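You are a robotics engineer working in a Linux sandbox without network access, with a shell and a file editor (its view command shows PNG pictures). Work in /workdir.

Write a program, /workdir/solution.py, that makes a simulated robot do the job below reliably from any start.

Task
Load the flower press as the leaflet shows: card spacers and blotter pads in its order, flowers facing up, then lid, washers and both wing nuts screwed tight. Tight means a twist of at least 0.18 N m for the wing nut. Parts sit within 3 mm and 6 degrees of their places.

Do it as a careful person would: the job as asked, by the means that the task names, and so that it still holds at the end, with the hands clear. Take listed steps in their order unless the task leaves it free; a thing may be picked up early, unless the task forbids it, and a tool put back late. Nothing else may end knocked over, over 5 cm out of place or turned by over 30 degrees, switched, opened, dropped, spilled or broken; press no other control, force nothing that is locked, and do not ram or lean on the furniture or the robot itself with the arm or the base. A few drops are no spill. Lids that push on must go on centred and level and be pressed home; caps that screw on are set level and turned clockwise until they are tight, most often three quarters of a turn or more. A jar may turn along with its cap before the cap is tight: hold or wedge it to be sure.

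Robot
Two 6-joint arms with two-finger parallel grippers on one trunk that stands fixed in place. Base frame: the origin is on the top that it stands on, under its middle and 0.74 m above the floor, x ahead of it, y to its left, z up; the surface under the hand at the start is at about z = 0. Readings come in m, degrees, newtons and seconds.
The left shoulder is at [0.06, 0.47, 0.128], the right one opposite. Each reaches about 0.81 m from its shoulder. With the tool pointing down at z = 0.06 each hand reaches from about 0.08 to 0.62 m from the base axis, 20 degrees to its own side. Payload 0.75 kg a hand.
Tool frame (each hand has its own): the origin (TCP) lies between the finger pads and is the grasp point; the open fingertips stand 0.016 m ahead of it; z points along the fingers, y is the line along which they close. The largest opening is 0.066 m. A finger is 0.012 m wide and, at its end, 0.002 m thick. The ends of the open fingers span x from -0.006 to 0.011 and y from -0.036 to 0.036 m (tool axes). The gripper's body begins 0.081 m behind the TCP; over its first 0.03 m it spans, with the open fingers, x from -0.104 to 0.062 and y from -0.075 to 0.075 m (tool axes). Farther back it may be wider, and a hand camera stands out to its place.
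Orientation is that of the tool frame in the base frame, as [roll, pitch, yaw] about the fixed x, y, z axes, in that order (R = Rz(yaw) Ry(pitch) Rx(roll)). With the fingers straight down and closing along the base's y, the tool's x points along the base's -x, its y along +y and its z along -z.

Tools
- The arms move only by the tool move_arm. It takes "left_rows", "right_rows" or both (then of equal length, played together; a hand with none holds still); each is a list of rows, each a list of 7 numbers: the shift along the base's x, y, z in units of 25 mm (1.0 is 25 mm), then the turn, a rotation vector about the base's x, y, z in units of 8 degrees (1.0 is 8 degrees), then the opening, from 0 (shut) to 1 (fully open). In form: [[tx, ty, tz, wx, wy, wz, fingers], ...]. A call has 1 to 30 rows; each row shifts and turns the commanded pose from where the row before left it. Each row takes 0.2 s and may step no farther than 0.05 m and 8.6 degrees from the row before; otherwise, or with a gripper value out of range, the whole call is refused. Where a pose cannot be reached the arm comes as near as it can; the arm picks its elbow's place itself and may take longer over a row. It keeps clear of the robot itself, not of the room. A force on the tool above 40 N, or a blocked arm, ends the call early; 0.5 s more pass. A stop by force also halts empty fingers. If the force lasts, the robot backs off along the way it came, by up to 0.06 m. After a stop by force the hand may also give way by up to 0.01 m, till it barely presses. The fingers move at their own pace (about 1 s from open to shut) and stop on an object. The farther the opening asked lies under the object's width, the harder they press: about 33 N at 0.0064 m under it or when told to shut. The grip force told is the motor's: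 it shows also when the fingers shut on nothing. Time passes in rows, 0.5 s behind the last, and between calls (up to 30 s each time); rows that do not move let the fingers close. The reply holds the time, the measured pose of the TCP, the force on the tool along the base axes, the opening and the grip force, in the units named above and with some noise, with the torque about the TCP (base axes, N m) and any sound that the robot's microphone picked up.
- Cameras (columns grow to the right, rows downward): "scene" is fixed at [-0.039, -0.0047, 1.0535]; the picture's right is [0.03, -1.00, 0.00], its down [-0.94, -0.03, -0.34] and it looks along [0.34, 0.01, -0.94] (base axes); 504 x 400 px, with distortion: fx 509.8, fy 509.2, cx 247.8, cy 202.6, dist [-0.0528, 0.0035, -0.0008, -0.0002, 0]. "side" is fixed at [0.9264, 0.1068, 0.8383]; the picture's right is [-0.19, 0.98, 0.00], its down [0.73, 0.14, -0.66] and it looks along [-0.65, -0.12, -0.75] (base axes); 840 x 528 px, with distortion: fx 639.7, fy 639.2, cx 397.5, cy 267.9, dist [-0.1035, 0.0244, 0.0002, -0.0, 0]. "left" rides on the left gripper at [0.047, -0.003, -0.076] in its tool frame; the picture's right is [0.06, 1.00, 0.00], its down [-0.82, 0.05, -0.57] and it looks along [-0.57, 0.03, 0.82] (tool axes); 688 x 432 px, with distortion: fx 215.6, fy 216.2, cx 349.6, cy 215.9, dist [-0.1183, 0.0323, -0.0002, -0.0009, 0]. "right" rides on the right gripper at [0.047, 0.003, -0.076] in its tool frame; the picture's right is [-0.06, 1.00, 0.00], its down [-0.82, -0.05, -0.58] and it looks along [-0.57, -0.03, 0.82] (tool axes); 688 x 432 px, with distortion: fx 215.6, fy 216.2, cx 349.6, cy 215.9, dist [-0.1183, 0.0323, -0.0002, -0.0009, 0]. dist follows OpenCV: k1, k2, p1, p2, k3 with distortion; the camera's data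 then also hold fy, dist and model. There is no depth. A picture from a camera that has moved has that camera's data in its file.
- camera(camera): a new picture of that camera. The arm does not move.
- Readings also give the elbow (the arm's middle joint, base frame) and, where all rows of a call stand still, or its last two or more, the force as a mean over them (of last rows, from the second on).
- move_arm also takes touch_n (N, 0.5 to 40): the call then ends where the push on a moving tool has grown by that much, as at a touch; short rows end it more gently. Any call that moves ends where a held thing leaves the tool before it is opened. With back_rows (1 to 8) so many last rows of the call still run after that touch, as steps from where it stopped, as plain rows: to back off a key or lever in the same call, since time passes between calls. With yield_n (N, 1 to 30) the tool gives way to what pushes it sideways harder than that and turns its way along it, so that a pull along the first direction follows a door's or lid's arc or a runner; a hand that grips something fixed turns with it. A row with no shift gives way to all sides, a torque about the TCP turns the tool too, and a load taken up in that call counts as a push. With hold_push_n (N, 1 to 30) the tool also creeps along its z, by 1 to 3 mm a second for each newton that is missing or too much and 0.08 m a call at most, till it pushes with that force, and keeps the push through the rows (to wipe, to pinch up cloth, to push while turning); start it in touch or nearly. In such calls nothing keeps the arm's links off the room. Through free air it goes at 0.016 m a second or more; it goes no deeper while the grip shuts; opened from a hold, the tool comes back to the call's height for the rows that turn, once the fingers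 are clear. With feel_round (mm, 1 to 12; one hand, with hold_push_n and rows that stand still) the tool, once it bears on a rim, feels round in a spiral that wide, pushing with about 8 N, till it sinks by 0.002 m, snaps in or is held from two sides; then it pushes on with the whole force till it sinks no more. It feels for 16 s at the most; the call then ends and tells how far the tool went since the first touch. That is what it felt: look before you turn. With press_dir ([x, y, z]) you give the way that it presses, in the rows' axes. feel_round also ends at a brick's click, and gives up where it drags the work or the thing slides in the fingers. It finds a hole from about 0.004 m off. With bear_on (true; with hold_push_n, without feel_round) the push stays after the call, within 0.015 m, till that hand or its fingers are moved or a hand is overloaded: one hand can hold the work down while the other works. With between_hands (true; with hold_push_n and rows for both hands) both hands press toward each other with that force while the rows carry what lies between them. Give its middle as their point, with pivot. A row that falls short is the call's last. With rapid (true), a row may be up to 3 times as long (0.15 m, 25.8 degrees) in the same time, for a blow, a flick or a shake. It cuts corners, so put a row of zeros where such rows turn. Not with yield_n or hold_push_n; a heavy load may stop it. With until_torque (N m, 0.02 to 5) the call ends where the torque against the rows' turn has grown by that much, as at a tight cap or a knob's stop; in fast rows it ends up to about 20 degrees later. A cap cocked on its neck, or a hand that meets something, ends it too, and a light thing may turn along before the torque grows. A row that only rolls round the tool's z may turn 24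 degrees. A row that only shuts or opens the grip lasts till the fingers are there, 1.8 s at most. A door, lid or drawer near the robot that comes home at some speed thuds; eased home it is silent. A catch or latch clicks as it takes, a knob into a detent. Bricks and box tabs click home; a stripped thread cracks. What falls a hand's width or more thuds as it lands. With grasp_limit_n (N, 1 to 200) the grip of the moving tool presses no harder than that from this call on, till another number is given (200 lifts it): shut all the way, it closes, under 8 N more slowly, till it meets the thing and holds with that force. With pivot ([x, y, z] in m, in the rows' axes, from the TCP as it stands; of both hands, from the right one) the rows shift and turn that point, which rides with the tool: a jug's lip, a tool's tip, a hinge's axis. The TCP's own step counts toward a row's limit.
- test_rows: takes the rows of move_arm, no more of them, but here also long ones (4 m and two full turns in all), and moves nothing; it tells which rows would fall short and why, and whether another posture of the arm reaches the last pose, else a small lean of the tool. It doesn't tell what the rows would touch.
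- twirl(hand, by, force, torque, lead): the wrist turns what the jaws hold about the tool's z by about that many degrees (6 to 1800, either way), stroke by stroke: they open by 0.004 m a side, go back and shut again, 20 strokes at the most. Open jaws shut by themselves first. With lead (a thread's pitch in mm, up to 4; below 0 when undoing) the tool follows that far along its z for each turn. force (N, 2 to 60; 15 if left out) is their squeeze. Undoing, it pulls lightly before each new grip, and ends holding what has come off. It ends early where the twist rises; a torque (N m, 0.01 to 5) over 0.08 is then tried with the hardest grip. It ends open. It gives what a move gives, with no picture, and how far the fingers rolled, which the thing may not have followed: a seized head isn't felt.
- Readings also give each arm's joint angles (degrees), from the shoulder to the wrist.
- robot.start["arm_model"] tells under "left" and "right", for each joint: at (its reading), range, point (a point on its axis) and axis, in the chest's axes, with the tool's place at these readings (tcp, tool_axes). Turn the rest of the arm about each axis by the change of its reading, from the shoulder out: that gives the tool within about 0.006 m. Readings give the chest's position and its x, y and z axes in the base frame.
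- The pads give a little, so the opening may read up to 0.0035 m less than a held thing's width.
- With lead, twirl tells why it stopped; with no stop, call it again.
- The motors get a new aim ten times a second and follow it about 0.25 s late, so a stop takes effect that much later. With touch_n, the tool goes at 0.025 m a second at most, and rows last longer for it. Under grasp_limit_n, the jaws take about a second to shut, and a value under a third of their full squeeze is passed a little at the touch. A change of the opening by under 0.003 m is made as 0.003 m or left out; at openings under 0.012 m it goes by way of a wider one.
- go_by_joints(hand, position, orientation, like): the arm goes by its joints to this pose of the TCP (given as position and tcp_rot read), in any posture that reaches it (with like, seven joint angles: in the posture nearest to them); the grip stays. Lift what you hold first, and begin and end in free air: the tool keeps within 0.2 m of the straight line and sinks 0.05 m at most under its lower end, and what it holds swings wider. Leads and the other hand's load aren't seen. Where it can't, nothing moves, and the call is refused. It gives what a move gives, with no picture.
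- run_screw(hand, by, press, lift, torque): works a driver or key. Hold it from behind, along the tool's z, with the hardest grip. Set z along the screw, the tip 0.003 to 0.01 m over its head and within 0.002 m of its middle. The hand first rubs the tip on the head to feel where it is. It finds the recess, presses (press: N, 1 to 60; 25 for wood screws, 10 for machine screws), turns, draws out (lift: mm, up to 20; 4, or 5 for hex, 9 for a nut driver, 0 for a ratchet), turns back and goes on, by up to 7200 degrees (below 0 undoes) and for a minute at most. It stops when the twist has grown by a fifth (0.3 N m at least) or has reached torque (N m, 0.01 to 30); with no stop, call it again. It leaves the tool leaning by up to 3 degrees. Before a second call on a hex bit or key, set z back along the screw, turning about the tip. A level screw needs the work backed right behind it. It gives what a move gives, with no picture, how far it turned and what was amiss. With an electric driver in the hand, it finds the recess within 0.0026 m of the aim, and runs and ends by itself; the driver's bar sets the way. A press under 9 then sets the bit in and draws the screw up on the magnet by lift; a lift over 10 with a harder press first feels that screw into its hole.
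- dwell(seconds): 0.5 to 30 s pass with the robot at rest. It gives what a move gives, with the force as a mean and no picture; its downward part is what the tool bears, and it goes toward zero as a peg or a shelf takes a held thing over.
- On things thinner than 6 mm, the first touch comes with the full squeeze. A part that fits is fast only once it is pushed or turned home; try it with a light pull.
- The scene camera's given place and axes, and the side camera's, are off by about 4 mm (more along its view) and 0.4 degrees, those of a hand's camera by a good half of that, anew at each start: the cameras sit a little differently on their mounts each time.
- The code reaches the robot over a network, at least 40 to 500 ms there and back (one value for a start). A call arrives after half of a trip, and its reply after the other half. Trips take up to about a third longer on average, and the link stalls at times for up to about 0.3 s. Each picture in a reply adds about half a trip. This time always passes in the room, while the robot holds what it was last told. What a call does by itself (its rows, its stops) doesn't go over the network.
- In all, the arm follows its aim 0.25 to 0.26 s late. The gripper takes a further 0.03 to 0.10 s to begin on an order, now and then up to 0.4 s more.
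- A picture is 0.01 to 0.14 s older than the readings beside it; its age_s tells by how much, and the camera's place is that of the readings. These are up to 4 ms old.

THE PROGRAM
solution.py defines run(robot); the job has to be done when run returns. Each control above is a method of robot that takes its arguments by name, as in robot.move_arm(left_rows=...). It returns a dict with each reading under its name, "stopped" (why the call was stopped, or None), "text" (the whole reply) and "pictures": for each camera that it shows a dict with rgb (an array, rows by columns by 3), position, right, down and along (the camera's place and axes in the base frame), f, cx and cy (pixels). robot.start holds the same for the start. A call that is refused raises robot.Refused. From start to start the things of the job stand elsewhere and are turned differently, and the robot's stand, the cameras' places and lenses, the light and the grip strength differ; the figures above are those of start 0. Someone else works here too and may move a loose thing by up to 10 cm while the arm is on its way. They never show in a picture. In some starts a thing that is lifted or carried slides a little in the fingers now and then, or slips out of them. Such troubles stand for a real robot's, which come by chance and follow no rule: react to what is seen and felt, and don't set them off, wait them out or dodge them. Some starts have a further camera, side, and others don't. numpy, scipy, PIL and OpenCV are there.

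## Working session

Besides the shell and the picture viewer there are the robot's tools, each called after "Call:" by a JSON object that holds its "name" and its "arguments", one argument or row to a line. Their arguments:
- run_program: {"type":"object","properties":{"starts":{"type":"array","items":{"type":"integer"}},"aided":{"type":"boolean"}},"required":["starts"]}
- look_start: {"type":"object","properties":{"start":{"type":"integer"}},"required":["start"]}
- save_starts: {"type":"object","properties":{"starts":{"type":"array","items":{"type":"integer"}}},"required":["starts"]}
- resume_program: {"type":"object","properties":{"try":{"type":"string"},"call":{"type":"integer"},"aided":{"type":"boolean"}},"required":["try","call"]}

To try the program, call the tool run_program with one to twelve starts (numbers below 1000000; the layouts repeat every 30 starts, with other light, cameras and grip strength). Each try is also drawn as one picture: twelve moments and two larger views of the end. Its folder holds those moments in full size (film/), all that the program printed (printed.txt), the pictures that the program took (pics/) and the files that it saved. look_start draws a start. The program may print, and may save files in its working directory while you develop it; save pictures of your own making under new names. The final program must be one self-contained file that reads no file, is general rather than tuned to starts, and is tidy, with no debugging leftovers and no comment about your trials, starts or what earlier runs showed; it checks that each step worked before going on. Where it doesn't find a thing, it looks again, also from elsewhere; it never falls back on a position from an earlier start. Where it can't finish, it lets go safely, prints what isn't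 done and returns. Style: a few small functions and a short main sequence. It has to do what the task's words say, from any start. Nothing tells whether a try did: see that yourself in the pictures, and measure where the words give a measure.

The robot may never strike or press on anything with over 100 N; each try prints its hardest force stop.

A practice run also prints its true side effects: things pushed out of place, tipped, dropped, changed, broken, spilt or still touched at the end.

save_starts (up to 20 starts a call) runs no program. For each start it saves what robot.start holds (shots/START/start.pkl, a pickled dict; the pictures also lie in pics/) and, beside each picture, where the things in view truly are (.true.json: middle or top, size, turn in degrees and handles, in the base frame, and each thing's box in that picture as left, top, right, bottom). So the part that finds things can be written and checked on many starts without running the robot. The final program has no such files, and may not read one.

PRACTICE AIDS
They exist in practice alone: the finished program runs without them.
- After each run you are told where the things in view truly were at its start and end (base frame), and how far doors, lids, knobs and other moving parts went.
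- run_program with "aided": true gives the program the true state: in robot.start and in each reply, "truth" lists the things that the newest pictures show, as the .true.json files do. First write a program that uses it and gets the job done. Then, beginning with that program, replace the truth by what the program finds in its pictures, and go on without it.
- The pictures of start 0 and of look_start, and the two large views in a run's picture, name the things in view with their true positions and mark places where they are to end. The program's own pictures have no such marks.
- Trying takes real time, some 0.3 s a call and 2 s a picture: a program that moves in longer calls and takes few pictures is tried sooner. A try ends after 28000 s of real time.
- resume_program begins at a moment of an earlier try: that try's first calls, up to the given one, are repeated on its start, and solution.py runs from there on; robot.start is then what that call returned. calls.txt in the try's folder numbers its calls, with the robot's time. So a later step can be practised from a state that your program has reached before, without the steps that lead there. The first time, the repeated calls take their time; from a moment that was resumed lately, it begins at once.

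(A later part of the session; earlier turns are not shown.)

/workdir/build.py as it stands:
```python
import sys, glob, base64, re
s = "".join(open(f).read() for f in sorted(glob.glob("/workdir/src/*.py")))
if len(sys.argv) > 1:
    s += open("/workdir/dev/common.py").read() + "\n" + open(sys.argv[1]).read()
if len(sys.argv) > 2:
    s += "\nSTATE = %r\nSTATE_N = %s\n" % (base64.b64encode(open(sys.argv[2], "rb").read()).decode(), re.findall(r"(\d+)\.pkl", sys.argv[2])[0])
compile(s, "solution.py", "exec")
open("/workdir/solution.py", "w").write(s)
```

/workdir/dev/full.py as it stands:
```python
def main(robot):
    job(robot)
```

```bash
cd /workdir && python3 build.py dev/full.py && cat src/a_base.py src/b_arm.py
```

```text
"""Load the flower press: spacers and pads in the leaflet's order, lid, washers, wing nuts.

The hand cameras find the parts and, in the same filter, calibrate the arms. Every part is
measured again in the fingers before it is set on the studs.
"""
from collections import namedtuple
from contextlib import suppress
from functools import cache
from itertools import islice, product

import cv2
import numpy as np
from scipy.linalg import block_diag
from scipy.ndimage import binary_fill_holes
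from scipy.optimize import least_squares
from scipy.spatial.transform import Rotation

# Sizes of the kit (m).
BOARD_SIZE, BOARD_TOP, BOARD_AHEAD, RAILS_AT = (0.31, 0.84), 0.012, 0.05, (0.246, 0.334)
PLATE_SIZE, HOLE_AT, HOLE_RADIUS = (0.048, 0.17), 0.07, 0.004
RACK_TOP, BASE_TOP, STUD_TOP = 0.020, 0.026, 0.085
WASHER_RADIUS, WASHER_BORE = 0.011, 0.0033
HUB = [(0.0074, 0.0), (0.0056, 0.0087)]
WING = np.array([(5.6, 1.4), (12, 4), (16.7, 10.4), (16.8, 15.3), (14, 18.2), (11.3, 18), (8.8, 15.5),
                 (4.5, 7.6)]) / 1000
WING_HALF, NUT_SPAN = 0.0012, 0.0335
NUT_MIDDLE, NUT_GRIP = np.array([0, 0, 0.009]), np.array([0, 0, 0.0128])
NUT_RESTS = [(115, 0), (98, 15), (98, -15), (80, 35), (80, -35), (0, 0)]
NUT_PROPPED = list(product((60, 90, 125, 150), (0, 30, -30, 60, -60, 90)))
STOCK = {"base": 1, "lid": 1, "pink": 1, "blue": 1, "yellow": 1, "green": 1, "washer": 2, "card": 5}
NAMES = {"base": "press base", "lid": "lid", "card": "card spacer", "washer": "washer",
         **{colour: colour + " blotter pad" for colour in ("pink", "blue", "yellow", "green")}}
THICKNESS = {"card": 0.004, "washer": 0.004, "lid": 0.010, "base": 0.014, "pad": 0.0038}

# Colours relative to the board's, as log(red/green) and log(blue/green): in plain light, and paled by
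# glare; then the brightness, as log(green).
PALETTE = {
    "card": ((0.46, -0.52), (0.40, -0.46), 0.0), "pink": ((0.50, 0.14), (0.29, 0.06), 0.35),
    "blue": ((-0.27, 0.21), (-0.22, 0.02), 0.5), "yellow": ((0.16, -0.88), (0.03, -0.54), 0.72),
    "green": ((-0.23, -0.40), (-0.18, -0.32), 0.57), "wood": ((0.24, -0.44), (0.10, -0.34), 0.54),
    "table": ((0.12, -0.22), (0.06, -0.17), 0.49), "white": ((0.09, -0.10), (0.0, -0.03), 0.75),
    "board": ((0.0, 0.0), (0.01, -0.01), 0.0),
}

# The gripper (m) and the joints (rad).
FULL_OPENING, FINGERTIP, PAD_MIDDLE = 0.066, 0.016, 0.003
FRICTION = np.radians([0.20, 0.65, 0.30, 0.10, 0.10, 0.20])
SAG = np.radians([0.0, -0.11, -0.095, 0.0, 0.0, 0.0])
JOINT_ROOM = np.radians([(-62, 75.5), (-100, 67), (20, 158), (-172, 172), (15, 123), (-170, 170)])
TRAVEL, EMPTY, WIDE, PINCH, NARROW, CAGE, GRAB = 0.125, 0.004, 0.046, 0.0255, 0.019, 0.0145, 0.008
WRIST_END, WING_PLAY, WRIST_FRICTION, PITCH, TIGHT, TRIES = 160, 41, 0.05, 0.001, 0.18, 16
X, Y, Z = np.eye(3)

ORDER = ["card", "pink", "card", "blue", "card", "yellow", "card", "green", "card", "lid"]
# Where a hand looks from: ahead of the press, beside it on its own side, height, yaw, tilt.
LOOKOUTS = [(0.06, 0.15, 0.21, 90, 35), (0.02, 0.15, 0.19, 120, 35), (0.11, 0.15, 0.19, 90, 33),
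            (0.12, 0.27, 0.15, 90, 20), (0.02, 0.29, 0.20, 0, 15), (0.02, 0.15, 0.20, -60, 15),
            (-0.05, 0.05, 0.16, 20, 5)]
MORE_LOOKOUTS = [(0.02, 0.12, 0.22, 60, 20), (0.06, 0.06, 0.17, 90, 22), (0.14, 0.29, 0.13, 90, 25),
                 (0.05, 0.42, 0.20, 90, 33), (-0.12, 0.20, 0.17, 90, 10), (-0.07, 0.12, 0.15, -20, 5),
                 (0.03, 0.36, 0.16, -60, 15)]
NUT_LOOKOUTS = [(-0.04, 0.07, 0.16, 20, 5), (-0.02, 0.24, 0.17, -20, 12), (0.06, 0.10, 0.17, 90, 15),
                (0.08, 0.30, 0.15, 90, 15), (-0.12, 0.20, 0.17, 90, 10)]


class Failed(Exception):
    """A step that could not be done."""


# ---------------------------------------------------------------- poses

def pose(position=(0, 0, 0), rotation=np.eye(3)):
    T = np.eye(4)
    T[:3, :3], T[:3, 3] = rotation, position
    return T


def inverse(T):
    return pose(-T[:3, :3].T @ T[:3, 3], T[:3, :3].T)


def carry(T, points):
    return np.asarray(points) @ T[:3, :3].T + T[:3, 3]


def twist(x):
    """The pose for a shift and a rotation vector."""
    return pose(x[:3], cv2.Rodrigues(np.array(x[3:], float))[0])


def untwist(T):
    return np.r_[T[:3, 3], Rotation.from_matrix(T[:3, :3]).as_rotvec()]


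def gap(goal, T):
    """Shift and rotation vector that lead from T to goal, in the base's axes."""
    return np.r_[goal[:3, 3] - T[:3, 3], Rotation.from_matrix(goal[:3, :3] @ T[:3, :3].T).as_rotvec()]


def adjoint(T):
    """Turns a small twist in the frame T into one in the frame that T is given in."""
    R, p = T[:3, :3], T[:3, 3]
    return np.block([[R, np.cross(p, R.T).T], [np.zeros((3, 3)), R]])


def turn(axis, degrees):
    return twist(np.r_[0, 0, 0, np.radians(degrees) * np.asarray(axis, float)])


def shifted(T, shift):
    return pose(shift) @ T


def at_height(T, height):
    return shifted(T, (height - T[2, 3]) * Z)


def downward(position, yaw=0.0, tilt=0.0):
    """A tool pose pointing down; a positive tilt brings the camera over the fingertips."""
    return pose(position) @ turn(Z, yaw) @ turn(Y, 180 + tilt)


def facing(T, yaw):
    """The tool's pose, swung about the vertical till it has this yaw."""
    return pose(T[:3, 3]) @ turn(Z, yaw + 90 - heading(T[:3, 1])) @ pose(rotation=T[:3, :3])


def heading(vector):
    return np.degrees(np.arctan2(vector[1], vector[0]))


def slant(T):
    """The angle between a frame's z axis and the vertical."""
    return np.degrees(np.arccos(np.clip(T[2, 2], -1, 1)))


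def wrap(degrees, period=360):
    return (degrees + period / 2) % period - period / 2


def unit(v):
    return v / (np.linalg.norm(v, axis=-1, keepdims=True) + 1e-12)


def pad(depth):
    """The frame between the pads, that far behind the fingertips."""
    return pose([PAD_MIDDLE, 0, FINGERTIP - depth])


def thickness(kind):
    return THICKNESS.get(kind, THICKNESS["pad"])


def stored_height(kind):
    """The height of a part's top face where the kit holds it ready."""
    return BASE_TOP if kind == "base" else RACK_TOP + thickness(kind)

# ---------------------------------------------------------------- arms

class Arm:
    """One arm: its kinematics, their calibration, and moves that allow for joint friction."""

    MOVING = [0, 1, 3, 4, 5, 6]
    # Joint zeros, flex under gravity, camera mount, foot of the arm, link lengths.
    SIGMA = np.r_[[0.045] * 6, [0.001] * 2, [0.003] * 3, [0.004] * 3, [0.0015] * 3, [0.004] * 3,
                  [0.0006] * 2]

    def __init__(self, robot, name):
        start = robot.start
        model = start["arm_model"][name]
        chest = pose(start["chest position"], np.array(start["chest axes"]).T)
        self.robot, self.name, self.side = robot, name, 1 if name == "left" else -1
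        self.zero = np.radians(model["at"])[self.MOVING]
        self.points = carry(chest, np.array(model["point"])[self.MOVING])
        self.axes = unit(np.array(model["axis"])[self.MOVING]) @ chest[:3, :3].T
        self.home = chest @ pose(model["tcp"], Rotation.from_matrix(np.array(model["tool_axes"]).T).as_matrix())
        self.nominal_mount = inverse(self.home) @ camera_pose(start["pictures"][name])
        self.calibration = np.zeros(len(self.SIGMA))
        self.bias, self.lead = np.zeros(6), np.zeros(6)
        self.opening, self.held, self.grey = FULL_OPENING, None, None
        self.note(start)
        self.command = self.chain(self.q)[0]

    def chain(self, q, stretch=(0, 0)):
        """The tool's pose, its Jacobian and the joints' places at these angles."""
        T, axes, points = np.eye(4), [], []
        for j, (axis, point, angle) in enumerate(zip(self.axes, self.points, q - self.zero)):
            if j in (2, 4):
                T = T @ pose(unit(point - self.points[j // 2]) * stretch[j // 4])
            axes.append(T[:3, :3] @ axis)
            points.append(T[:3, :3] @ point + T[:3, 3])
            R = cv2.Rodrigues(axis * angle)[0]
            T = T @ pose(point - R @ point, R)
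        T, axes, points = T @ self.home, np.array(axes), np.array(points)
        return T, np.vstack([np.cross(axes, T[:3, 3] - points).T, axes.T]), points

    def load(self, q):
        """The torque of gravity on shoulder and elbow, for 1 kg each at elbow, wrist and hand."""
        T, J, points = self.chain(q)
        masses = np.array([points[2], points[4], carry(T, [0, 0, -0.11])])
        torque = [np.cross(masses - points[j], -9.8 * Z).sum(0) @ J[3:, j] for j in (1, 2)]
        return np.r_[0, torque, 0, 0, 0]

    def tool(self, q=None):
        """Where the tool truly is at these readings."""
        q, c = self.q if q is None else q, self.calibration
        flex = np.r_[0, c[6:8], 0, 0, 0] * self.load(q)
        return twist(c[14:20]) @ self.chain(q + c[:6] + flex, c[20:22])[0]

    def distance(self, point):
        return np.linalg.norm(point[:2] - self.points[0, :2])

    def wrist(self):
        """How far the hand is rolled clockwise, in degrees."""
        return np.degrees(self.q[5]) * np.sign(self.axes[5] @ self.home[:3, 2])

    def mount(self):
        return self.nominal_mount @ twist(self.calibration[8:14])

    def camera(self, q=None):
        return self.tool(q) @ self.mount()

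    def camera_slopes(self, q):
        """The twist of the camera, in the base frame, for a change of each calibration value."""
        _, J, points = self.chain(q + self.calibration[:6])
        joints = np.vstack([np.cross(points, J[3:].T).T, J[3:]])
        links = np.vstack([unit(points[[2, 4]] - points[[1, 2]]).T, np.zeros((3, 2))])
        return np.hstack([joints, (joints * self.load(q))[:, 1:3], adjoint(self.camera(q)), np.eye(6), links])

    def solve(self, goal, q=None):
        """The readings at which the tool is truly at goal, or None if it is out of reach."""
        if q is None:
            wrist = carry(goal, [0, 0, -0.2]) - self.points[0]
            q = np.radians([heading(wrist) * self.axes[0, 2], 10, 90, 0, 80, 0])
            for _ in range(12):
                T, J, _ = self.chain(q)
                error = np.r_[goal[:3, 3] - T[:3, 3], 0.3 * np.cross(T[:3, 2], goal[:3, 2])]
                J = np.vstack([J[:3], 0.3 * (J[3:] - np.outer(T[:3, 2], T[:3, 2] @ J[3:]))])
                q = q + np.clip(np.linalg.solve(J.T @ J + 1e-3 * np.eye(6), J.T @ error), -0.4, 0.4)
            if q[4] < 0:
                q[3:5] = q[3] + np.pi, -q[4]
            T, J, _ = self.chain(q)
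            q[3], q[5] = wrap(q[3], 2 * np.pi), gap(goal, T)[3:] @ J[3:, 5]
        for _ in range(25):
            error = gap(goal, self.tool(q))
            if np.abs(error).max() < 2e-5:
                return q if np.all((JOINT_ROOM[:, 0] < q) & (q < JOINT_ROOM[:, 1])) else None
            J = self.chain(q)[1]
            q = q + np.clip(np.linalg.solve(J.T @ J + 1e-6 * np.eye(6), J.T @ error), -0.3, 0.3)
        return None

    def note(self, reply):
        """Take over the readings of a reply."""
        name = self.name
        q = np.radians(reply[name + "_joint angles"])[self.MOVING]
        read = pose(reply[name + "_position"],
                    Rotation.from_euler("xyz", reply[name + "_tcp_rot"], degrees=True).as_matrix())
        T, J, _ = self.chain(q)
        weight = 1 / np.r_[[1e-4] * 3, [8e-4] * 3] ** 2
        self.q = q + np.linalg.solve(J.T @ (J * weight[:, None]) + np.eye(6) / 8e-4 ** 2,
                                     J.T @ (weight * gap(read, T)))
        self.width, self.squeeze = reply[name + "_width"], reply[name + "_gripper_force"]
        self.force, self.torque = np.array(reply[name + "_force"]), np.array(reply[name + "_torque"])

    def rows(self, commands):
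        """The rows of move_arm that lead through these commanded poses."""
        rows = []
        for last, T in zip([self.command, *commands], commands):
            step = gap(T, last)
            only_roll = np.linalg.norm(step[3:]) - abs(step[3:] @ last[:3, 2]) < 1e-9
            count = int(max(np.linalg.norm(step[:3]) / 0.048,
                            np.degrees(np.linalg.norm(step[3:])) / (23 if only_roll else 8.4))) + 1
            row = np.r_[step[:3] / 0.025, np.degrees(step[3:]) / 8] / count
            rows += [row.tolist() + [float(np.clip(self.opening / FULL_OPENING, 0, 1))]] * count
        return rows

    def send(self, commands, **options):
        """Play commanded poses; whether a nut that the fingers push round ended the move."""
        rows = self.rows(commands)
        for first in range(0, len(rows), 30):
            reply = self.robot.move_arm(**{self.name + "_rows": rows[first:first + 30]}, **options)
            self.note(reply)
            if "out of reach" in reply["text"]:
                self.resync()
                raise Failed(f"the {self.name} arm has no room to move there")
            if reply["stopped"]:
                self.command = self.chain(self.q + SAG * self.load(self.q) + self.bias)[0]
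                if "torque grew" in reply["stopped"] or ("left the tool" in reply["stopped"] and not self.held):
                    return True
                raise Failed(reply["stopped"].split(";")[0])
        self.command = commands[-1]
        return False

    def reaches(self, *goals):
        """Whether the tool can go through goals; where the elbow is folded, the robot is asked."""
        stops = [self.solve(T) for T in goals]
        if any(q is None for q in stops):
            return False
        if max(q[2] for q in stops) < np.radians(145):
            return True
        stops = [self.q] + [q + np.radians([0, 0, 1.5, 0, 0, 0]) for q in stops]
        path = [self.chain(q)[0] for a, b in zip(stops, stops[1:]) for q in np.linspace(a, b, 30 // len(goals))[1:]]
        steps = [gap(T, last) for last, T in zip([self.command, *path], path)]
        rows = [np.r_[step[:3] / 0.025, np.degrees(step[3:]) / 8, 0.7].tolist() for step in steps]
        return "short" not in self.robot.test_rows(**{self.name + "_rows": rows})["text"]

    def follow(self, path, rest=1, learn=0.0):
        """Lead the joints along path, each ahead of its aim by its friction."""
        commands, last = [], self.q
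        for i, q in enumerate(path):
            ahead = path[min(i + 1, len(path) - 1)]
            self.lead = np.clip(self.lead + (ahead - last) / np.radians(0.07), -1, 1)
            aim = q + SAG * self.load(q) + self.bias + FRICTION * self.lead
            commands.append(self.chain(aim)[0])
            last = q
        self.send(commands + commands[-1:] * rest)
        self.bias = self.bias + learn * np.clip(path[-1] - self.q, -0.03, 0.03)

    def route(self, goals, speed):
        """Joint angles, one set a row, on straight lines through goals, easing in at the last."""
        path, q, T = [], self.q, self.tool()
        for goal in goals:
            near = np.linalg.norm(gap(goal, T)[3:]) < 0.5
            end = self.solve(goal, q) if near else None
            end = self.solve(goal) if end is None else end
            if end is None:
                raise Failed(f"the {self.name} hand cannot reach {goal[:3, 3].round(3)}")
            shift = goal[:3, 3] - T[:3, 3]
            rows = max(np.linalg.norm(shift) / (0.2 * speed), np.abs(end - q).max() / np.radians(7.5))
            parts = np.linspace(0, 1, int(rows) + 2)[1:]
            if goal is goals[-1] and rows > 1:
                parts = np.sin(np.linspace(0, np.pi / 2, int(1.35 * rows) + 2)[1:])
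            for part in parts:
                between = q + part * (end - q)
                straight = self.solve(pose(T[:3, 3] + part * shift, self.tool(between)[:3, :3]), between)
                path.append(between if straight is None else straight)
            q, T = end, goal
        return path

    def go(self, *goals, speed=0.17, opening=None, learn=0.7):
        """Move the tool through goals."""
        if opening is not None:
            self.opening = opening
        self.follow(self.route(goals, speed), learn=learn)

    def settle(self, goal, frame=np.eye(4), within=(0.0007, 0.001, 1.0), tries=6):
        """Correct until frame, which rides on the tool, is at goal: sideways, in height, in degrees."""
        for attempt in range(tries + 1):
            error = gap(goal, self.tool() @ frame)
            sizes = np.linalg.norm(error[:2]), abs(error[2]), np.degrees(np.linalg.norm(error[3:]))
            if np.all(np.array(sizes) < within):
                return True
            if attempt < tries:
                self.go(goal @ inverse(frame), speed=0.04, learn=0.6)
        return False

    def peck(self, goal, rise=0.007, touching=False):
        """Come down on goal from above, the same way each time, and learn from the error."""
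        top, end = self.solve(shifted(goal, rise * Z), self.q), self.solve(goal, self.q)
        if top is None or end is None:
            raise Failed(f"the {self.name} hand cannot reach {goal[:3, 3].round(3)}")
        aside = np.radians([0.5, 0, 0, 0.7, 0, 0.7])
        path = [top + k * aside for k in (0, 0, 1, 0.5, 0.15, 0)]
        self.follow(path + [top + k * (end - top) for k in (0.25, 0.5, 0.7, 0.87, 1)], rest=0)
        error = gap(goal, self.tool()) * ([1, 1, 0, 0, 0, 0] if touching else 1)
        self.bias = self.bias + 0.65 * np.linalg.solve(self.chain(self.q)[1], error)

    def roll(self, degrees, step, opening, shift=np.zeros(3), **options):
        """Set the fingers, then turn the hand about its own axis, clockwise if positive."""
        self.opening, start = opening, shifted(self.command, shift)
        angles = np.linspace(0, degrees, int(abs(degrees) / step) + 2)
        return self.send([start @ turn(Z, angle) for angle in (*angles, degrees)], **options)

    def rest(self):
        """Wait till the arm stands still."""
        for _ in range(4):
            before = self.q
            self.note(self.robot.dwell(seconds=0.5))
            if np.abs(self.q - before).max() < np.radians(0.25):
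                return

    def grip(self, opening):
        """Open or shut the fingers where the hand stands."""
        self.opening = opening
        self.send([self.command] * 2)
        if opening == 0:
            self.rest()

    def resync(self):
        """In free air, make the commanded pose a known one."""
        T = self.chain(self.q + SAG * self.load(self.q))[0]
        angles = Rotation.from_matrix(T[:3, :3]).as_euler("xyz", degrees=True)
        like = np.insert(np.degrees(self.q), 2, 0.0)
        self.note(self.robot.go_by_joints(hand=self.name, position=T[:3, 3].tolist(),
                                          orientation=angles.tolist(), like=like.tolist()))
        self.command, self.bias = T, np.zeros(6)
```

Call:
{"name": "run_program", "arguments": {
  "starts": [332,339,345,346,347,355,357,351,337,340,352,358],
  "aided": true
}}

```text
start 332: the program ran to its end; ended at 1128 s after 677 calls; force stops 0; side effects: none; picture: runs/034_start332/film.png
truly, at the start (base frame, m): card spacer middle [0.342, 0.235, 0.022], turned -90.0 degrees; blotter pad middle [0.419, -0.345, 0.022], turned -90.0 degrees; card spacer middle [0.265, -0.345, 0.022], turned -90.0 degrees; blotter pad middle [0.265, 0.235, 0.022], turned -90.0 degrees; card spacer middle [0.496, 0.235, 0.022], turned -90.0 degrees; blotter pad middle [0.42, -0.055, 0.022], turned -90.0 degrees; card spacer middle [0.342, -0.345, 0.022], turned -90.0 degrees; blotter pad middle [0.419, 0.235, 0.022], turned -90.0 degrees; card spacer middle [0.496, -0.345, 0.022], turned -90.0 degrees; press lid middle [0.498, -0.055, 0.025], turned -90.0 degrees; nylon washer middle [0.41, 0.092, 0.022], turned -90.0 degrees; nylon washer middle [0.41, -0.202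, 0.022], turned -90.0 degrees; wing nut middle [0.285, -0.086, 0.017], turned 96.0 degrees; wing nut middle [0.206, -0.405, 0.006], turned -121.0 degrees; press base middle [0.33, -0.055, 0.049], turned -90.0 degrees; flower press board middle [0.38, -0.055, 0.01], turned -90.0 degrees
truly, at the end (base frame, m): card spacer middle [0.33, -0.055, 0.06], turned -90.0 degrees; blotter pad middle [0.331, -0.054, 0.032], turned -91.0 degrees; card spacer middle [0.33, -0.056, 0.028], turned -91.0 degrees; blotter pad middle [0.331, -0.056, 0.04], turned -91.0 degrees; card spacer middle [0.331, -0.055, 0.044], turned -91.0 degrees; blotter pad middle [0.331, -0.055, 0.048], turned -91.0 degrees; card spacer middle [0.331, -0.055, 0.036], turned -91.0 degrees; blotter pad middle [0.33, -0.056, 0.056], turned -90.0 degrees; card spacer middle [0.33, -0.055, 0.052], turned -91.0 degrees; press lid middle [0.33, -0.054, 0.067], turned -90.0 degrees; nylon washer middle [0.33, 0.015, 0.074], turned -88.0 degrees; nylon washer middle [0.329, -0.124, 0.074], turned -85.0 degrees; wing nut middle [0.331, 0.015, 0.085], turned 127.0 degrees; wing nut middle [0.329, -0.125, 0.085], turned -118.0 degrees; press base middle [0.33, -0.055, 0.049], turned -91.0 degrees; flower press board middle [0.38, -0.055, 0.01], turned -90.0 degrees
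The left wing nut is tight at about 0.35 N m.
The right wing nut is tight at about 0.30 N m.
The press is loaded and screwed tight.

start 339: the program ran to its end; ended at 1180 s after 680 calls; force stops 0; side effects: none; picture: runs/034_start339/film.png
truly, at the start (base frame, m): card spacer middle [0.342, 0.235, 0.022], turned -90.0 degrees; blotter pad middle [0.419, -0.345, 0.022], turned -90.0 degrees; card spacer middle [0.265, -0.345, 0.022], turned -90.0 degrees; blotter pad middle [0.265, 0.235, 0.022], turned -90.0 degrees; card spacer middle [0.496, 0.235, 0.022], turned -90.0 degrees; blotter pad middle [0.42, -0.055, 0.022], turned -90.0 degrees; card spacer middle [0.342, -0.345, 0.022], turned -90.0 degrees; blotter pad middle [0.419, 0.235, 0.022], turned -90.0 degrees; card spacer middle [0.496, -0.345, 0.022], turned -90.0 degrees; press lid middle [0.498, -0.055, 0.025], turned -90.0 degrees; nylon washer middle [0.41, 0.092, 0.022], turned -90.0 degrees; nylon washer middle [0.41, -0.202, 0.022], turned -90.0 degrees; wing nut middle [0.208, -0.121, 0.007], turned 145.0 degrees; wing nut middle [0.261, -0.156, 0.017], turned 140.0 degrees; press base middle [0.33, -0.055, 0.049], turned -90.0 degrees; flower press board middle [0.38, -0.055, 0.01], turned -90.0 degrees
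truly, at the end (base frame, m): card spacer middle [0.331, -0.056, 0.044], turned -91.0 degrees; blotter pad middle [0.331, -0.054, 0.032], turned -91.0 degrees; card spacer middle [0.331, -0.054, 0.036], turned -91.0 degrees; blotter pad middle [0.33, -0.054, 0.04], turned -91.0 degrees; card spacer middle [0.33, -0.056, 0.06], turned -90.0 degrees; blotter pad middle [0.33, -0.055, 0.048], turned -91.0 degrees; card spacer middle [0.33, -0.055, 0.052], turned -91.0 degrees; blotter pad middle [0.331, -0.056, 0.056], turned -90.0 degrees; card spacer middle [0.331, -0.055, 0.028], turned -90.0 degrees; press lid middle [0.33, -0.056, 0.067], turned -90.0 degrees; nylon washer middle [0.331, 0.015, 0.074], turned -95.0 degrees; nylon washer middle [0.33, -0.124, 0.074], turned -98.0 degrees; wing nut middle [0.329, -0.125, 0.085], turned -119.0 degrees; wing nut middle [0.331, 0.015, 0.085], turned 129.0 degrees; press base middle [0.33, -0.055, 0.049], turned -91.0 degrees; flower press board middle [0.38, -0.055, 0.01], turned -90.0 degrees
The left wing nut is tight at about 0.32 N m.
The right wing nut is tight at about 0.30 N m.
The press is loaded and screwed tight.

start 345: the program ran to its end; ended at 1516 s after 726 calls; force stops 0; side effects: none; picture: runs/034_start345/film.png
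truly, at the start (base frame, m): card spacer middle [0.342, 0.235, 0.022], turned -90.0 degrees; blotter pad middle [0.419, -0.345, 0.022], turned -90.0 degrees; card spacer middle [0.265, -0.345, 0.022], turned -90.0 degrees; blotter pad middle [0.265, 0.235, 0.022], turned -90.0 degrees; card spacer middle [0.496, 0.235, 0.022], turned -90.0 degrees; blotter pad middle [0.42, -0.055, 0.022], turned -90.0 degrees; card spacer middle [0.342, -0.345, 0.022], turned -90.0 degrees; blotter pad middle [0.419, 0.235, 0.022], turned -90.0 degrees; card spacer middle [0.496, -0.345, 0.022], turned -90.0 degrees; press lid middle [0.498, -0.055, 0.025], turned -90.0 degrees; nylon washer middle [0.41, 0.092, 0.022], turned -90.0 degrees; nylon washer middle [0.41, -0.202, 0.022], turned -90.0 degrees; wing nut middle [0.219, -0.136, 0.01], turned 33.0 degrees; wing nut middle [0.172, 0.105, 0.006], turned 138.0 degrees; press base middle [0.33, -0.055, 0.049], turned -90.0 degrees; flower press board middle [0.38, -0.055, 0.01], turned -90.0 degrees
truly, at the end (base frame, m): card spacer middle [0.329, -0.056, 0.06], turned -90.0 degrees; blotter pad middle [0.331, -0.053, 0.032], turned -90.0 degrees; card spacer middle [0.33, -0.055, 0.028], turned -90.0 degrees; blotter pad middle [0.331, -0.056, 0.04], turned -91.0 degrees; card spacer middle [0.33, -0.056, 0.044], turned -91.0 degrees; blotter pad middle [0.33, -0.054, 0.048], turned -91.0 degrees; card spacer middle [0.33, -0.055, 0.036], turned -90.0 degrees; blotter pad middle [0.329, -0.054, 0.056], turned -90.0 degrees; card spacer middle [0.329, -0.054, 0.052], turned -90.0 degrees; press lid middle [0.329, -0.055, 0.067], turned -91.0 degrees; nylon washer middle [0.33, 0.015, 0.074], turned -88.0 degrees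; nylon washer middle [0.329, -0.124, 0.074], turned -63.0 degrees; wing nut middle [0.329, -0.124, 0.085], turned -117.0 degrees; wing nut middle [0.331, 0.016, 0.085], turned 126.0 degrees; press base middle [0.33, -0.054, 0.049], turned -91.0 degrees; flower press board middle [0.38, -0.055, 0.01], turned -90.0 degrees
The left wing nut is tight at about 0.37 N m.
The right wing nut is tight at about 0.33 N m.
The press is loaded and screwed tight.

start 346: the program ran to its end; ended at 1279 s after 656 calls; force stops 0; side effects: none; picture: runs/034_start346/film.png
truly, at the start (base frame, m): card spacer middle [0.292, 0.335, 0.022], turned -90.0 degrees; blotter pad middle [0.369, -0.245, 0.022], turned -90.0 degrees; card spacer middle [0.215, -0.245, 0.022], turned -90.0 degrees; blotter pad middle [0.215, 0.335, 0.022], turned -90.0 degrees; card spacer middle [0.446, 0.335, 0.022], turned -90.0 degrees; blotter pad middle [0.37, 0.045, 0.022], turned -90.0 degrees; card spacer middle [0.292, -0.245, 0.022], turned -90.0 degrees; blotter pad middle [0.369, 0.335, 0.022], turned -90.0 degrees; card spacer middle [0.446, -0.245, 0.022], turned -90.0 degrees; press lid middle [0.448, 0.045, 0.025], turned -90.0 degrees; nylon washer middle [0.36, 0.192, 0.022], turned -90.0 degrees; nylon washer middle [0.36, -0.102, 0.022], turned -90.0 degrees; wing nut middle [0.221, 0.174, 0.017], turned 119.0 degrees; wing nut middle [0.152, 0.1, 0.006], turned 2.0 degrees; press base middle [0.28, 0.045, 0.049], turned -90.0 degrees; flower press board middle [0.33, 0.045, 0.01], turned -90.0 degrees
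truly, at the end (base frame, m): card spacer middle [0.279, 0.045, 0.052], turned -90.0 degrees; blotter pad middle [0.281, 0.046, 0.032], turned -91.0 degrees; card spacer middle [0.281, 0.046, 0.028], turned -91.0 degrees; blotter pad middle [0.281, 0.044, 0.04], turned -90.0 degrees; card spacer middle [0.28, 0.045, 0.044], turned -90.0 degrees; blotter pad middle [0.281, 0.045, 0.048], turned -90.0 degrees; card spacer middle [0.281, 0.046, 0.036], turned -91.0 degrees; blotter pad middle [0.281, 0.045, 0.056], turned -90.0 degrees; card spacer middle [0.281, 0.045, 0.06], turned -90.0 degrees; press lid middle [0.281, 0.045, 0.067], turned -90.0 degrees; nylon washer middle [0.28, 0.116, 0.074], turned -92.0 degrees; nylon washer middle [0.28, -0.024, 0.074], turned -91.0 degrees; wing nut middle [0.279, -0.025, 0.085], turned 81.0 degrees; wing nut middle [0.281, 0.115, 0.085], turned 129.0 degrees; press base middle [0.28, 0.045, 0.049], turned -91.0 degrees; flower press board middle [0.33, 0.045, 0.01], turned -90.0 degrees
The right wing nut is tight at about 0.33 N m.
The left wing nut is tight at about 0.36 N m.
The press is loaded and screwed tight.

start 347: the program ran to its end; ended at 1126 s after 677 calls; force stops 0; side effects: none; picture: runs/034_start347/film.png
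truly, at the start (base frame, m): card spacer middle [0.292, 0.235, 0.022], turned -90.0 degrees; blotter pad middle [0.369, -0.345, 0.022], turned -90.0 degrees; card spacer middle [0.215, -0.345, 0.022], turned -90.0 degrees; blotter pad middle [0.215, 0.235, 0.022], turned -90.0 degrees; card spacer middle [0.446, 0.235, 0.022], turned -90.0 degrees; blotter pad middle [0.37, -0.055, 0.022], turned -90.0 degrees; card spacer middle [0.292, -0.345, 0.022], turned -90.0 degrees; blotter pad middle [0.369, 0.235, 0.022], turned -90.0 degrees; card spacer middle [0.446, -0.345, 0.022], turned -90.0 degrees; press lid middle [0.448, -0.055, 0.025], turned -90.0 degrees; nylon washer middle [0.36, 0.092, 0.022], turned -90.0 degrees; nylon washer middle [0.36, -0.202, 0.022], turned -90.0 degrees; wing nut middle [0.147, 0.051, 0.006], turned -172.0 degrees; wing nut middle [0.133, -0.228, 0.006], turned -138.0 degrees; press base middle [0.28, -0.055, 0.049], turned -90.0 degrees; flower press board middle [0.33, -0.055, 0.01], turned -90.0 degrees
truly, at the end (base frame, m): card spacer middle [0.281, -0.055, 0.044], turned -90.0 degrees; blotter pad middle [0.281, -0.054, 0.032], turned -91.0 degrees; card spacer middle [0.279, -0.056, 0.052], turned -90.0 degrees; blotter pad middle [0.281, -0.055, 0.04], turned -90.0 degrees; card spacer middle [0.28, -0.055, 0.06], turned -91.0 degrees; blotter pad middle [0.28, -0.054, 0.048], turned -90.0 degrees; card spacer middle [0.281, -0.056, 0.036], turned -91.0 degrees; blotter pad middle [0.281, -0.056, 0.056], turned -90.0 degrees; card spacer middle [0.281, -0.054, 0.028], turned -91.0 degrees; press lid middle [0.279, -0.053, 0.067], turned -91.0 degrees; nylon washer middle [0.281, 0.016, 0.074], turned -90.0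 degrees; nylon washer middle [0.279, -0.124, 0.074], turned -93.0 degrees; wing nut middle [0.281, 0.015, 0.085], turned -64.0 degrees; wing nut middle [0.279, -0.125, 0.085], turned -106.0 degrees; press base middle [0.28, -0.055, 0.049], turned -91.0 degrees; flower press board middle [0.33, -0.055, 0.01], turned -90.0 degrees
The left wing nut is tight at about 0.43 N m.
The right wing nut is tight at about 0.34 N m.
The press is loaded and screwed tight.

start 355: the program ran to its end; ended at 1402 s after 752 calls; force stops 0; side effects: none; picture: runs/034_start355/film.png
truly, at the start (base frame, m): card spacer middle [0.292, 0.335, 0.022], turned -90.0 degrees; blotter pad middle [0.369, -0.245, 0.022], turned -90.0 degrees; card spacer middle [0.215, -0.245, 0.022], turned -90.0 degrees; blotter pad middle [0.215, 0.335, 0.022], turned -90.0 degrees; card spacer middle [0.446, 0.335, 0.022], turned -90.0 degrees; blotter pad middle [0.37, 0.045, 0.022], turned -90.0 degrees; card spacer middle [0.292, -0.245, 0.022], turned -90.0 degrees; blotter pad middle [0.369, 0.335, 0.022], turned -90.0 degrees; card spacer middle [0.446, -0.245, 0.022], turned -90.0 degrees; press lid middle [0.448, 0.045, 0.025], turned -90.0 degrees; nylon washer middle [0.36, 0.192, 0.022], turned -90.0 degrees; nylon washer middle [0.36, -0.102, 0.022], turned -90.0 degrees; wing nut middle [0.219, 0.071, 0.017], turned 155.0 degrees; wing nut middle [0.161, -0.059, 0.008], turned 140.0 degrees; press base middle [0.28, 0.045, 0.049], turned -90.0 degrees; flower press board middle [0.33, 0.045, 0.01], turned -90.0 degrees
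truly, at the end (base frame, m): card spacer middle [0.281, 0.047, 0.052], turned -90.0 degrees; blotter pad middle [0.281, 0.047, 0.032], turned -91.0 degrees; card spacer middle [0.28, 0.047, 0.028], turned -90.0 degrees; blotter pad middle [0.282, 0.047, 0.04], turned -91.0 degrees; card spacer middle [0.281, 0.046, 0.044], turned -90.0 degrees; blotter pad middle [0.28, 0.046, 0.048], turned -90.0 degrees; card spacer middle [0.279, 0.047, 0.036], turned -91.0 degrees; blotter pad middle [0.281, 0.047, 0.056], turned -90.0 degrees; card spacer middle [0.281, 0.047, 0.06], turned -90.0 degrees; press lid middle [0.281, 0.047, 0.067], turned -90.0 degrees; nylon washer middle [0.28, 0.116, 0.074], turned -92.0 degrees; nylon washer middle [0.28, -0.024, 0.074], turned -91.0 degrees; wing nut middle [0.281, 0.116, 0.085], turned 117.0 degrees; wing nut middle [0.28, -0.024, 0.085], turned -101.0 degrees; press base middle [0.28, 0.046, 0.049], turned -91.0 degrees; flower press board middle [0.33, 0.045, 0.01], turned -90.0 degrees
The right wing nut is tight at about 0.33 N m.
The left wing nut is tight at about 0.31 N m.
The press is loaded and screwed tight.

start 357: the program ran to its end; ended at 1059 s after 655 calls; force stops 0; side effects: none; picture: runs/034_start357/film.png
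truly, at the start (base frame, m): card spacer middle [0.292, 0.285, 0.022], turned -90.0 degrees; blotter pad middle [0.369, -0.295, 0.022], turned -90.0 degrees; card spacer middle [0.215, -0.295, 0.022], turned -90.0 degrees; blotter pad middle [0.215, 0.285, 0.022], turned -90.0 degrees; card spacer middle [0.446, 0.285, 0.022], turned -90.0 degrees; blotter pad middle [0.37, -0.005, 0.022], turned -90.0 degrees; card spacer middle [0.292, -0.295, 0.022], turned -90.0 degrees; blotter pad middle [0.369, 0.285, 0.022], turned -90.0 degrees; card spacer middle [0.446, -0.295, 0.022], turned -90.0 degrees; press lid middle [0.448, -0.005, 0.025], turned -90.0 degrees; nylon washer middle [0.36, 0.142, 0.022], turned -90.0 degrees; nylon washer middle [0.36, -0.152, 0.022], turned -90.0 degrees; wing nut middle [0.15, 0.293, 0.006], turned 130.0 degrees; wing nut middle [0.152, -0.26, 0.006], turned 108.0 degrees; press base middle [0.28, -0.005, 0.049], turned -90.0 degrees; flower press board middle [0.33, -0.005, 0.01], turned -90.0 degrees
truly, at the end (base frame, m): card spacer middle [0.281, -0.004, 0.06], turned -91.0 degrees; blotter pad middle [0.281, -0.005, 0.032], turned -91.0 degrees; card spacer middle [0.281, -0.005, 0.028], turned -91.0 degrees; blotter pad middle [0.279, -0.004, 0.04], turned -91.0 degrees; card spacer middle [0.281, -0.004, 0.044], turned -91.0 degrees; blotter pad middle [0.281, -0.003, 0.048], turned -91.0 degrees; card spacer middle [0.279, -0.004, 0.036], turned -90.0 degrees; blotter pad middle [0.279, -0.004, 0.056], turned -91.0 degrees; card spacer middle [0.281, -0.004, 0.052], turned -91.0 degrees; press lid middle [0.28, -0.004, 0.067], turned -91.0 degrees; nylon washer middle [0.28, 0.065, 0.074], turned -90.0 degrees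; nylon washer middle [0.28, -0.074, 0.074], turned -90.0 degrees; wing nut middle [0.281, 0.066, 0.085], turned -56.0 degrees; wing nut middle [0.279, -0.074, 0.085], turned -113.0 degrees; press base middle [0.28, -0.004, 0.049], turned -91.0 degrees; flower press board middle [0.33, -0.005, 0.01], turned -90.0 degrees
The right wing nut is tight at about 0.33 N m.
The left wing nut is tight at about 0.35 N m.
The press is loaded and screwed tight.

start 351: the program ran to its end; ended at 1283 s after 666 calls; force stops 0; side effects: none; picture: runs/034_start351/film.png
truly, at the start (base frame, m): card spacer middle [0.342, 0.285, 0.022], turned -90.0 degrees; blotter pad middle [0.419, -0.295, 0.022], turned -90.0 degrees; card spacer middle [0.265, -0.295, 0.022], turned -90.0 degrees; blotter pad middle [0.265, 0.285, 0.022], turned -90.0 degrees; card spacer middle [0.496, 0.285, 0.022], turned -90.0 degrees; blotter pad middle [0.42, -0.005, 0.022], turned -90.0 degrees; card spacer middle [0.342, -0.295, 0.022], turned -90.0 degrees; blotter pad middle [0.419, 0.285, 0.022], turned -90.0 degrees; card spacer middle [0.496, -0.295, 0.022], turned -90.0 degrees; press lid middle [0.498, -0.005, 0.025], turned -90.0 degrees; nylon washer middle [0.41, 0.142, 0.022], turned -90.0 degrees; nylon washer middle [0.41, -0.152, 0.022], turned -90.0 degrees; wing nut middle [0.218, 0.053, 0.009], turned 153.0 degrees; wing nut middle [0.29, 0.165, 0.017], turned 76.0 degrees; press base middle [0.33, -0.005, 0.049], turned -90.0 degrees; flower press board middle [0.38, -0.005, 0.01], turned -90.0 degrees
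truly, at the end (base frame, m): card spacer middle [0.329, -0.004, 0.044], turned -91.0 degrees; blotter pad middle [0.33, -0.005, 0.032], turned -90.0 degrees; card spacer middle [0.329, -0.006, 0.052], turned -91.0 degrees; blotter pad middle [0.329, -0.005, 0.04], turned -91.0 degrees; card spacer middle [0.329, -0.005, 0.06], turned -91.0 degrees; blotter pad middle [0.329, -0.004, 0.048], turned -91.0 degrees; card spacer middle [0.329, -0.003, 0.036], turned -91.0 degrees; blotter pad middle [0.33, -0.006, 0.056], turned -91.0 degrees; card spacer middle [0.331, -0.004, 0.028], turned -90.0 degrees; press lid middle [0.329, -0.005, 0.067], turned -91.0 degrees; nylon washer middle [0.33, 0.065, 0.074], turned -91.0 degrees; nylon washer middle [0.329, -0.074, 0.074], turned -92.0 degrees; wing nut middle [0.331, 0.065, 0.085], turned 147.0 degrees; wing nut middle [0.329, -0.075, 0.085], turned 77.0 degrees; press base middle [0.33, -0.005, 0.049], turned -91.0 degrees; flower press board middle [0.38, -0.005, 0.01], turned -90.0 degrees
The right wing nut is tight at about 0.28 N m.
The left wing nut is tight at about 0.30 N m.
The press is loaded and screwed tight.

start 337: the program ran to its end; ended at 1400 s after 704 calls; force stops 0; side effects: none; picture: runs/034_start337/film.png
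truly, at the start (base frame, m): card spacer middle [0.342, 0.335, 0.022], turned -90.0 degrees; blotter pad middle [0.419, -0.245, 0.022], turned -90.0 degrees; card spacer middle [0.265, -0.245, 0.022], turned -90.0 degrees; blotter pad middle [0.265, 0.335, 0.022], turned -90.0 degrees; card spacer middle [0.496, 0.335, 0.022], turned -90.0 degrees; blotter pad middle [0.42, 0.045, 0.022], turned -90.0 degrees; card spacer middle [0.342, -0.245, 0.022], turned -90.0 degrees; blotter pad middle [0.419, 0.335, 0.022], turned -90.0 degrees; card spacer middle [0.496, -0.245, 0.022], turned -90.0 degrees; press lid middle [0.498, 0.045, 0.025], turned -90.0 degrees; nylon washer middle [0.41, 0.192, 0.022], turned -90.0 degrees; nylon washer middle [0.41, -0.102, 0.022], turned -90.0 degrees; wing nut middle [0.21, 0.293, 0.008], turned -5.0 degrees; wing nut middle [0.205, -0.21, 0.006], turned -76.0 degrees; press base middle [0.33, 0.045, 0.049], turned -90.0 degrees; flower press board middle [0.38, 0.045, 0.01], turned -90.0 degrees
truly, at the end (base frame, m): card spacer middle [0.331, 0.044, 0.052], turned -91.0 degrees; blotter pad middle [0.33, 0.046, 0.032], turned -90.0 degrees; card spacer middle [0.329, 0.045, 0.036], turned -91.0 degrees; blotter pad middle [0.331, 0.045, 0.04], turned -91.0 degrees; card spacer middle [0.33, 0.045, 0.044], turned -91.0 degrees; blotter pad middle [0.33, 0.045, 0.048], turned -91.0 degrees; card spacer middle [0.329, 0.045, 0.028], turned -91.0 degrees; blotter pad middle [0.329, 0.045, 0.056], turned -91.0 degrees; card spacer middle [0.329, 0.044, 0.06], turned -91.0 degrees; press lid middle [0.329, 0.045, 0.067], turned -91.0 degrees; nylon washer middle [0.331, 0.115, 0.074], turned -94.0 degrees; nylon washer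 middle [0.329, -0.025, 0.074], turned -92.0 degrees; wing nut middle [0.331, 0.114, 0.085], turned -26.0 degrees; wing nut middle [0.329, -0.026, 0.085], turned -102.0 degrees; press base middle [0.33, 0.044, 0.049], turned -91.0 degrees; flower press board middle [0.38, 0.045, 0.01], turned -90.0 degrees
The right wing nut is tight at about 0.34 N m.
The left wing nut is tight at about 0.29 N m.
The press is loaded and screwed tight.

start 340: the program ran to its end; ended at 1446 s after 686 calls; force stops 0; side effects: none; picture: runs/034_start340/film.png
truly, at the start (base frame, m): card spacer middle [0.342, 0.235, 0.022], turned -90.0 degrees; blotter pad middle [0.419, -0.345, 0.022], turned -90.0 degrees; card spacer middle [0.265, -0.345, 0.022], turned -90.0 degrees; blotter pad middle [0.265, 0.235, 0.022], turned -90.0 degrees; card spacer middle [0.496, 0.235, 0.022], turned -90.0 degrees; blotter pad middle [0.42, -0.055, 0.022], turned -90.0 degrees; card spacer middle [0.342, -0.345, 0.022], turned -90.0 degrees; blotter pad middle [0.419, 0.235, 0.022], turned -90.0 degrees; card spacer middle [0.496, -0.345, 0.022], turned -90.0 degrees; press lid middle [0.498, -0.055, 0.025], turned -90.0 degrees; nylon washer middle [0.41, 0.092, 0.022], turned -90.0 degrees; nylon washer middle [0.41, -0.202, 0.022], turned -90.0 degrees; wing nut middle [0.232, -0.132, 0.017], turned 51.0 degrees; wing nut middle [0.2, -0.4, 0.006], turned 130.0 degrees; press base middle [0.33, -0.055, 0.049], turned -90.0 degrees; flower press board middle [0.38, -0.055, 0.01], turned -90.0 degrees
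truly, at the end (base frame, m): card spacer middle [0.329, -0.056, 0.044], turned -91.0 degrees; blotter pad middle [0.331, -0.054, 0.032], turned -91.0 degrees; card spacer middle [0.33, -0.056, 0.052], turned -91.0 degrees; blotter pad middle [0.329, -0.054, 0.04], turned -91.0 degrees; card spacer middle [0.33, -0.054, 0.06], turned -91.0 degrees; blotter pad middle [0.33, -0.054, 0.048], turned -91.0 degrees; card spacer middle [0.329, -0.054, 0.036], turned -91.0 degrees; blotter pad middle [0.331, -0.054, 0.056], turned -91.0 degrees; card spacer middle [0.331, -0.054, 0.028], turned -90.0 degrees; press lid middle [0.33, -0.053, 0.067], turned -90.0 degrees; nylon washer middle [0.33, 0.015, 0.074], turned -90.0 degrees; nylon washer middle [0.329, -0.124, 0.074], turned -98.0 degrees; wing nut middle [0.331, 0.016, 0.085], turned 138.0 degrees; wing nut middle [0.329, -0.124, 0.085], turned -110.0 degrees; press base middle [0.33, -0.054, 0.049], turned -91.0 degrees; flower press board middle [0.38, -0.055, 0.01], turned -90.0 degrees
The left wing nut is tight at about 0.35 N m.
The right wing nut is tight at about 0.34 N m.
The press is loaded and screwed tight.

start 352: the program ran to its end; ended at 1372 s after 809 calls; force stops 0; side effects: none; picture: runs/034_start352/film.png
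truly, at the start (base frame, m): card spacer middle [0.342, 0.235, 0.022], turned -90.0 degrees; blotter pad middle [0.419, -0.345, 0.022], turned -90.0 degrees; card spacer middle [0.265, -0.345, 0.022], turned -90.0 degrees; blotter pad middle [0.265, 0.235, 0.022], turned -90.0 degrees; card spacer middle [0.496, 0.235, 0.022], turned -90.0 degrees; blotter pad middle [0.42, -0.055, 0.022], turned -90.0 degrees; card spacer middle [0.342, -0.345, 0.022], turned -90.0 degrees; blotter pad middle [0.419, 0.235, 0.022], turned -90.0 degrees; card spacer middle [0.496, -0.345, 0.022], turned -90.0 degrees; press lid middle [0.498, -0.055, 0.025], turned -90.0 degrees; nylon washer middle [0.41, 0.092, 0.022], turned -90.0 degrees; nylon washer middle [0.41, -0.202, 0.022], turned -90.0 degrees; wing nut middle [0.198, 0.061, 0.006], turned 178.0 degrees; wing nut middle [0.207, -0.244, 0.006], turned -177.0 degrees; press base middle [0.33, -0.055, 0.049], turned -90.0 degrees; flower press board middle [0.38, -0.055, 0.01], turned -90.0 degrees
truly, at the end (base frame, m): card spacer middle [0.33, -0.055, 0.044], turned -91.0 degrees; blotter pad middle [0.331, -0.055, 0.032], turned -91.0 degrees; card spacer middle [0.331, -0.056, 0.052], turned -90.0 degrees; blotter pad middle [0.331, -0.055, 0.04], turned -91.0 degrees; card spacer middle [0.33, -0.056, 0.06], turned -91.0 degrees; blotter pad middle [0.33, -0.056, 0.048], turned -90.0 degrees; card spacer middle [0.331, -0.054, 0.036], turned -90.0 degrees; blotter pad middle [0.33, -0.055, 0.056], turned -91.0 degrees; card spacer middle [0.331, -0.055, 0.028], turned -91.0 degrees; press lid middle [0.33, -0.054, 0.067], turned -91.0 degrees; nylon washer middle [0.331, 0.015, 0.074], turned -90.0 degrees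; nylon washer middle [0.33, -0.124, 0.074], turned -95.0 degrees; wing nut middle [0.331, 0.015, 0.085], turned -44.0 degrees; wing nut middle [0.329, -0.125, 0.085], turned -113.0 degrees; press base middle [0.33, -0.055, 0.049], turned -91.0 degrees; flower press board middle [0.38, -0.055, 0.01], turned -90.0 degrees
The left wing nut is tight at about 0.34 N m.
The right wing nut is tight at about 0.30 N m.
The press is loaded and screwed tight.

start 358: the program ran to its end; ended at 1534 s after 758 calls; force stops 0; side effects: none; picture: runs/034_start358/film.png
truly, at the start (base frame, m): card spacer middle [0.342, 0.235, 0.022], turned -90.0 degrees; blotter pad middle [0.419, -0.345, 0.022], turned -90.0 degrees; card spacer middle [0.265, -0.345, 0.022], turned -90.0 degrees; blotter pad middle [0.265, 0.235, 0.022], turned -90.0 degrees; card spacer middle [0.496, 0.235, 0.022], turned -90.0 degrees; blotter pad middle [0.42, -0.055, 0.022], turned -90.0 degrees; card spacer middle [0.342, -0.345, 0.022], turned -90.0 degrees; blotter pad middle [0.419, 0.235, 0.022], turned -90.0 degrees; card spacer middle [0.496, -0.345, 0.022], turned -90.0 degrees; press lid middle [0.498, -0.055, 0.025], turned -90.0 degrees; nylon washer middle [0.41, 0.092, 0.022], turned -90.0 degrees; nylon washer middle [0.41, -0.202, 0.022], turned -90.0 degrees; wing nut middle [0.161, 0.064, 0.006], turned -120.0 degrees; wing nut middle [0.173, 0.005, 0.006], turned -110.0 degrees; press base middle [0.33, -0.055, 0.049], turned -90.0 degrees; flower press board middle [0.38, -0.055, 0.01], turned -90.0 degrees
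truly, at the end (base frame, m): card spacer middle [0.33, -0.055, 0.044], turned -91.0 degrees; blotter pad middle [0.332, -0.054, 0.032], turned -91.0 degrees; card spacer middle [0.329, -0.053, 0.052], turned -91.0 degrees; blotter pad middle [0.331, -0.054, 0.04], turned -91.0 degrees; card spacer middle [0.33, -0.055, 0.06], turned -90.0 degrees; blotter pad middle [0.331, -0.053, 0.048], turned -91.0 degrees; card spacer middle [0.331, -0.054, 0.036], turned -91.0 degrees; blotter pad middle [0.331, -0.055, 0.056], turned -90.0 degrees; card spacer middle [0.331, -0.055, 0.028], turned -91.0 degrees; press lid middle [0.331, -0.053, 0.067], turned -91.0 degrees; nylon washer middle [0.33, 0.016, 0.074], turned -91.0 degrees; nylon washer middle [0.33, -0.124, 0.074], turned -90.0 degrees; wing nut middle [0.331, 0.016, 0.085], turned -39.0 degrees; wing nut middle [0.329, -0.124, 0.085], turned -108.0 degrees; press base middle [0.33, -0.054, 0.049], turned -91.0 degrees; flower press board middle [0.38, -0.055, 0.01], turned -90.0 degrees
The right wing nut is tight at about 0.35 N m.
The left wing nut is tight at about 0.32 N m.
The press is loaded and screwed tight.
```

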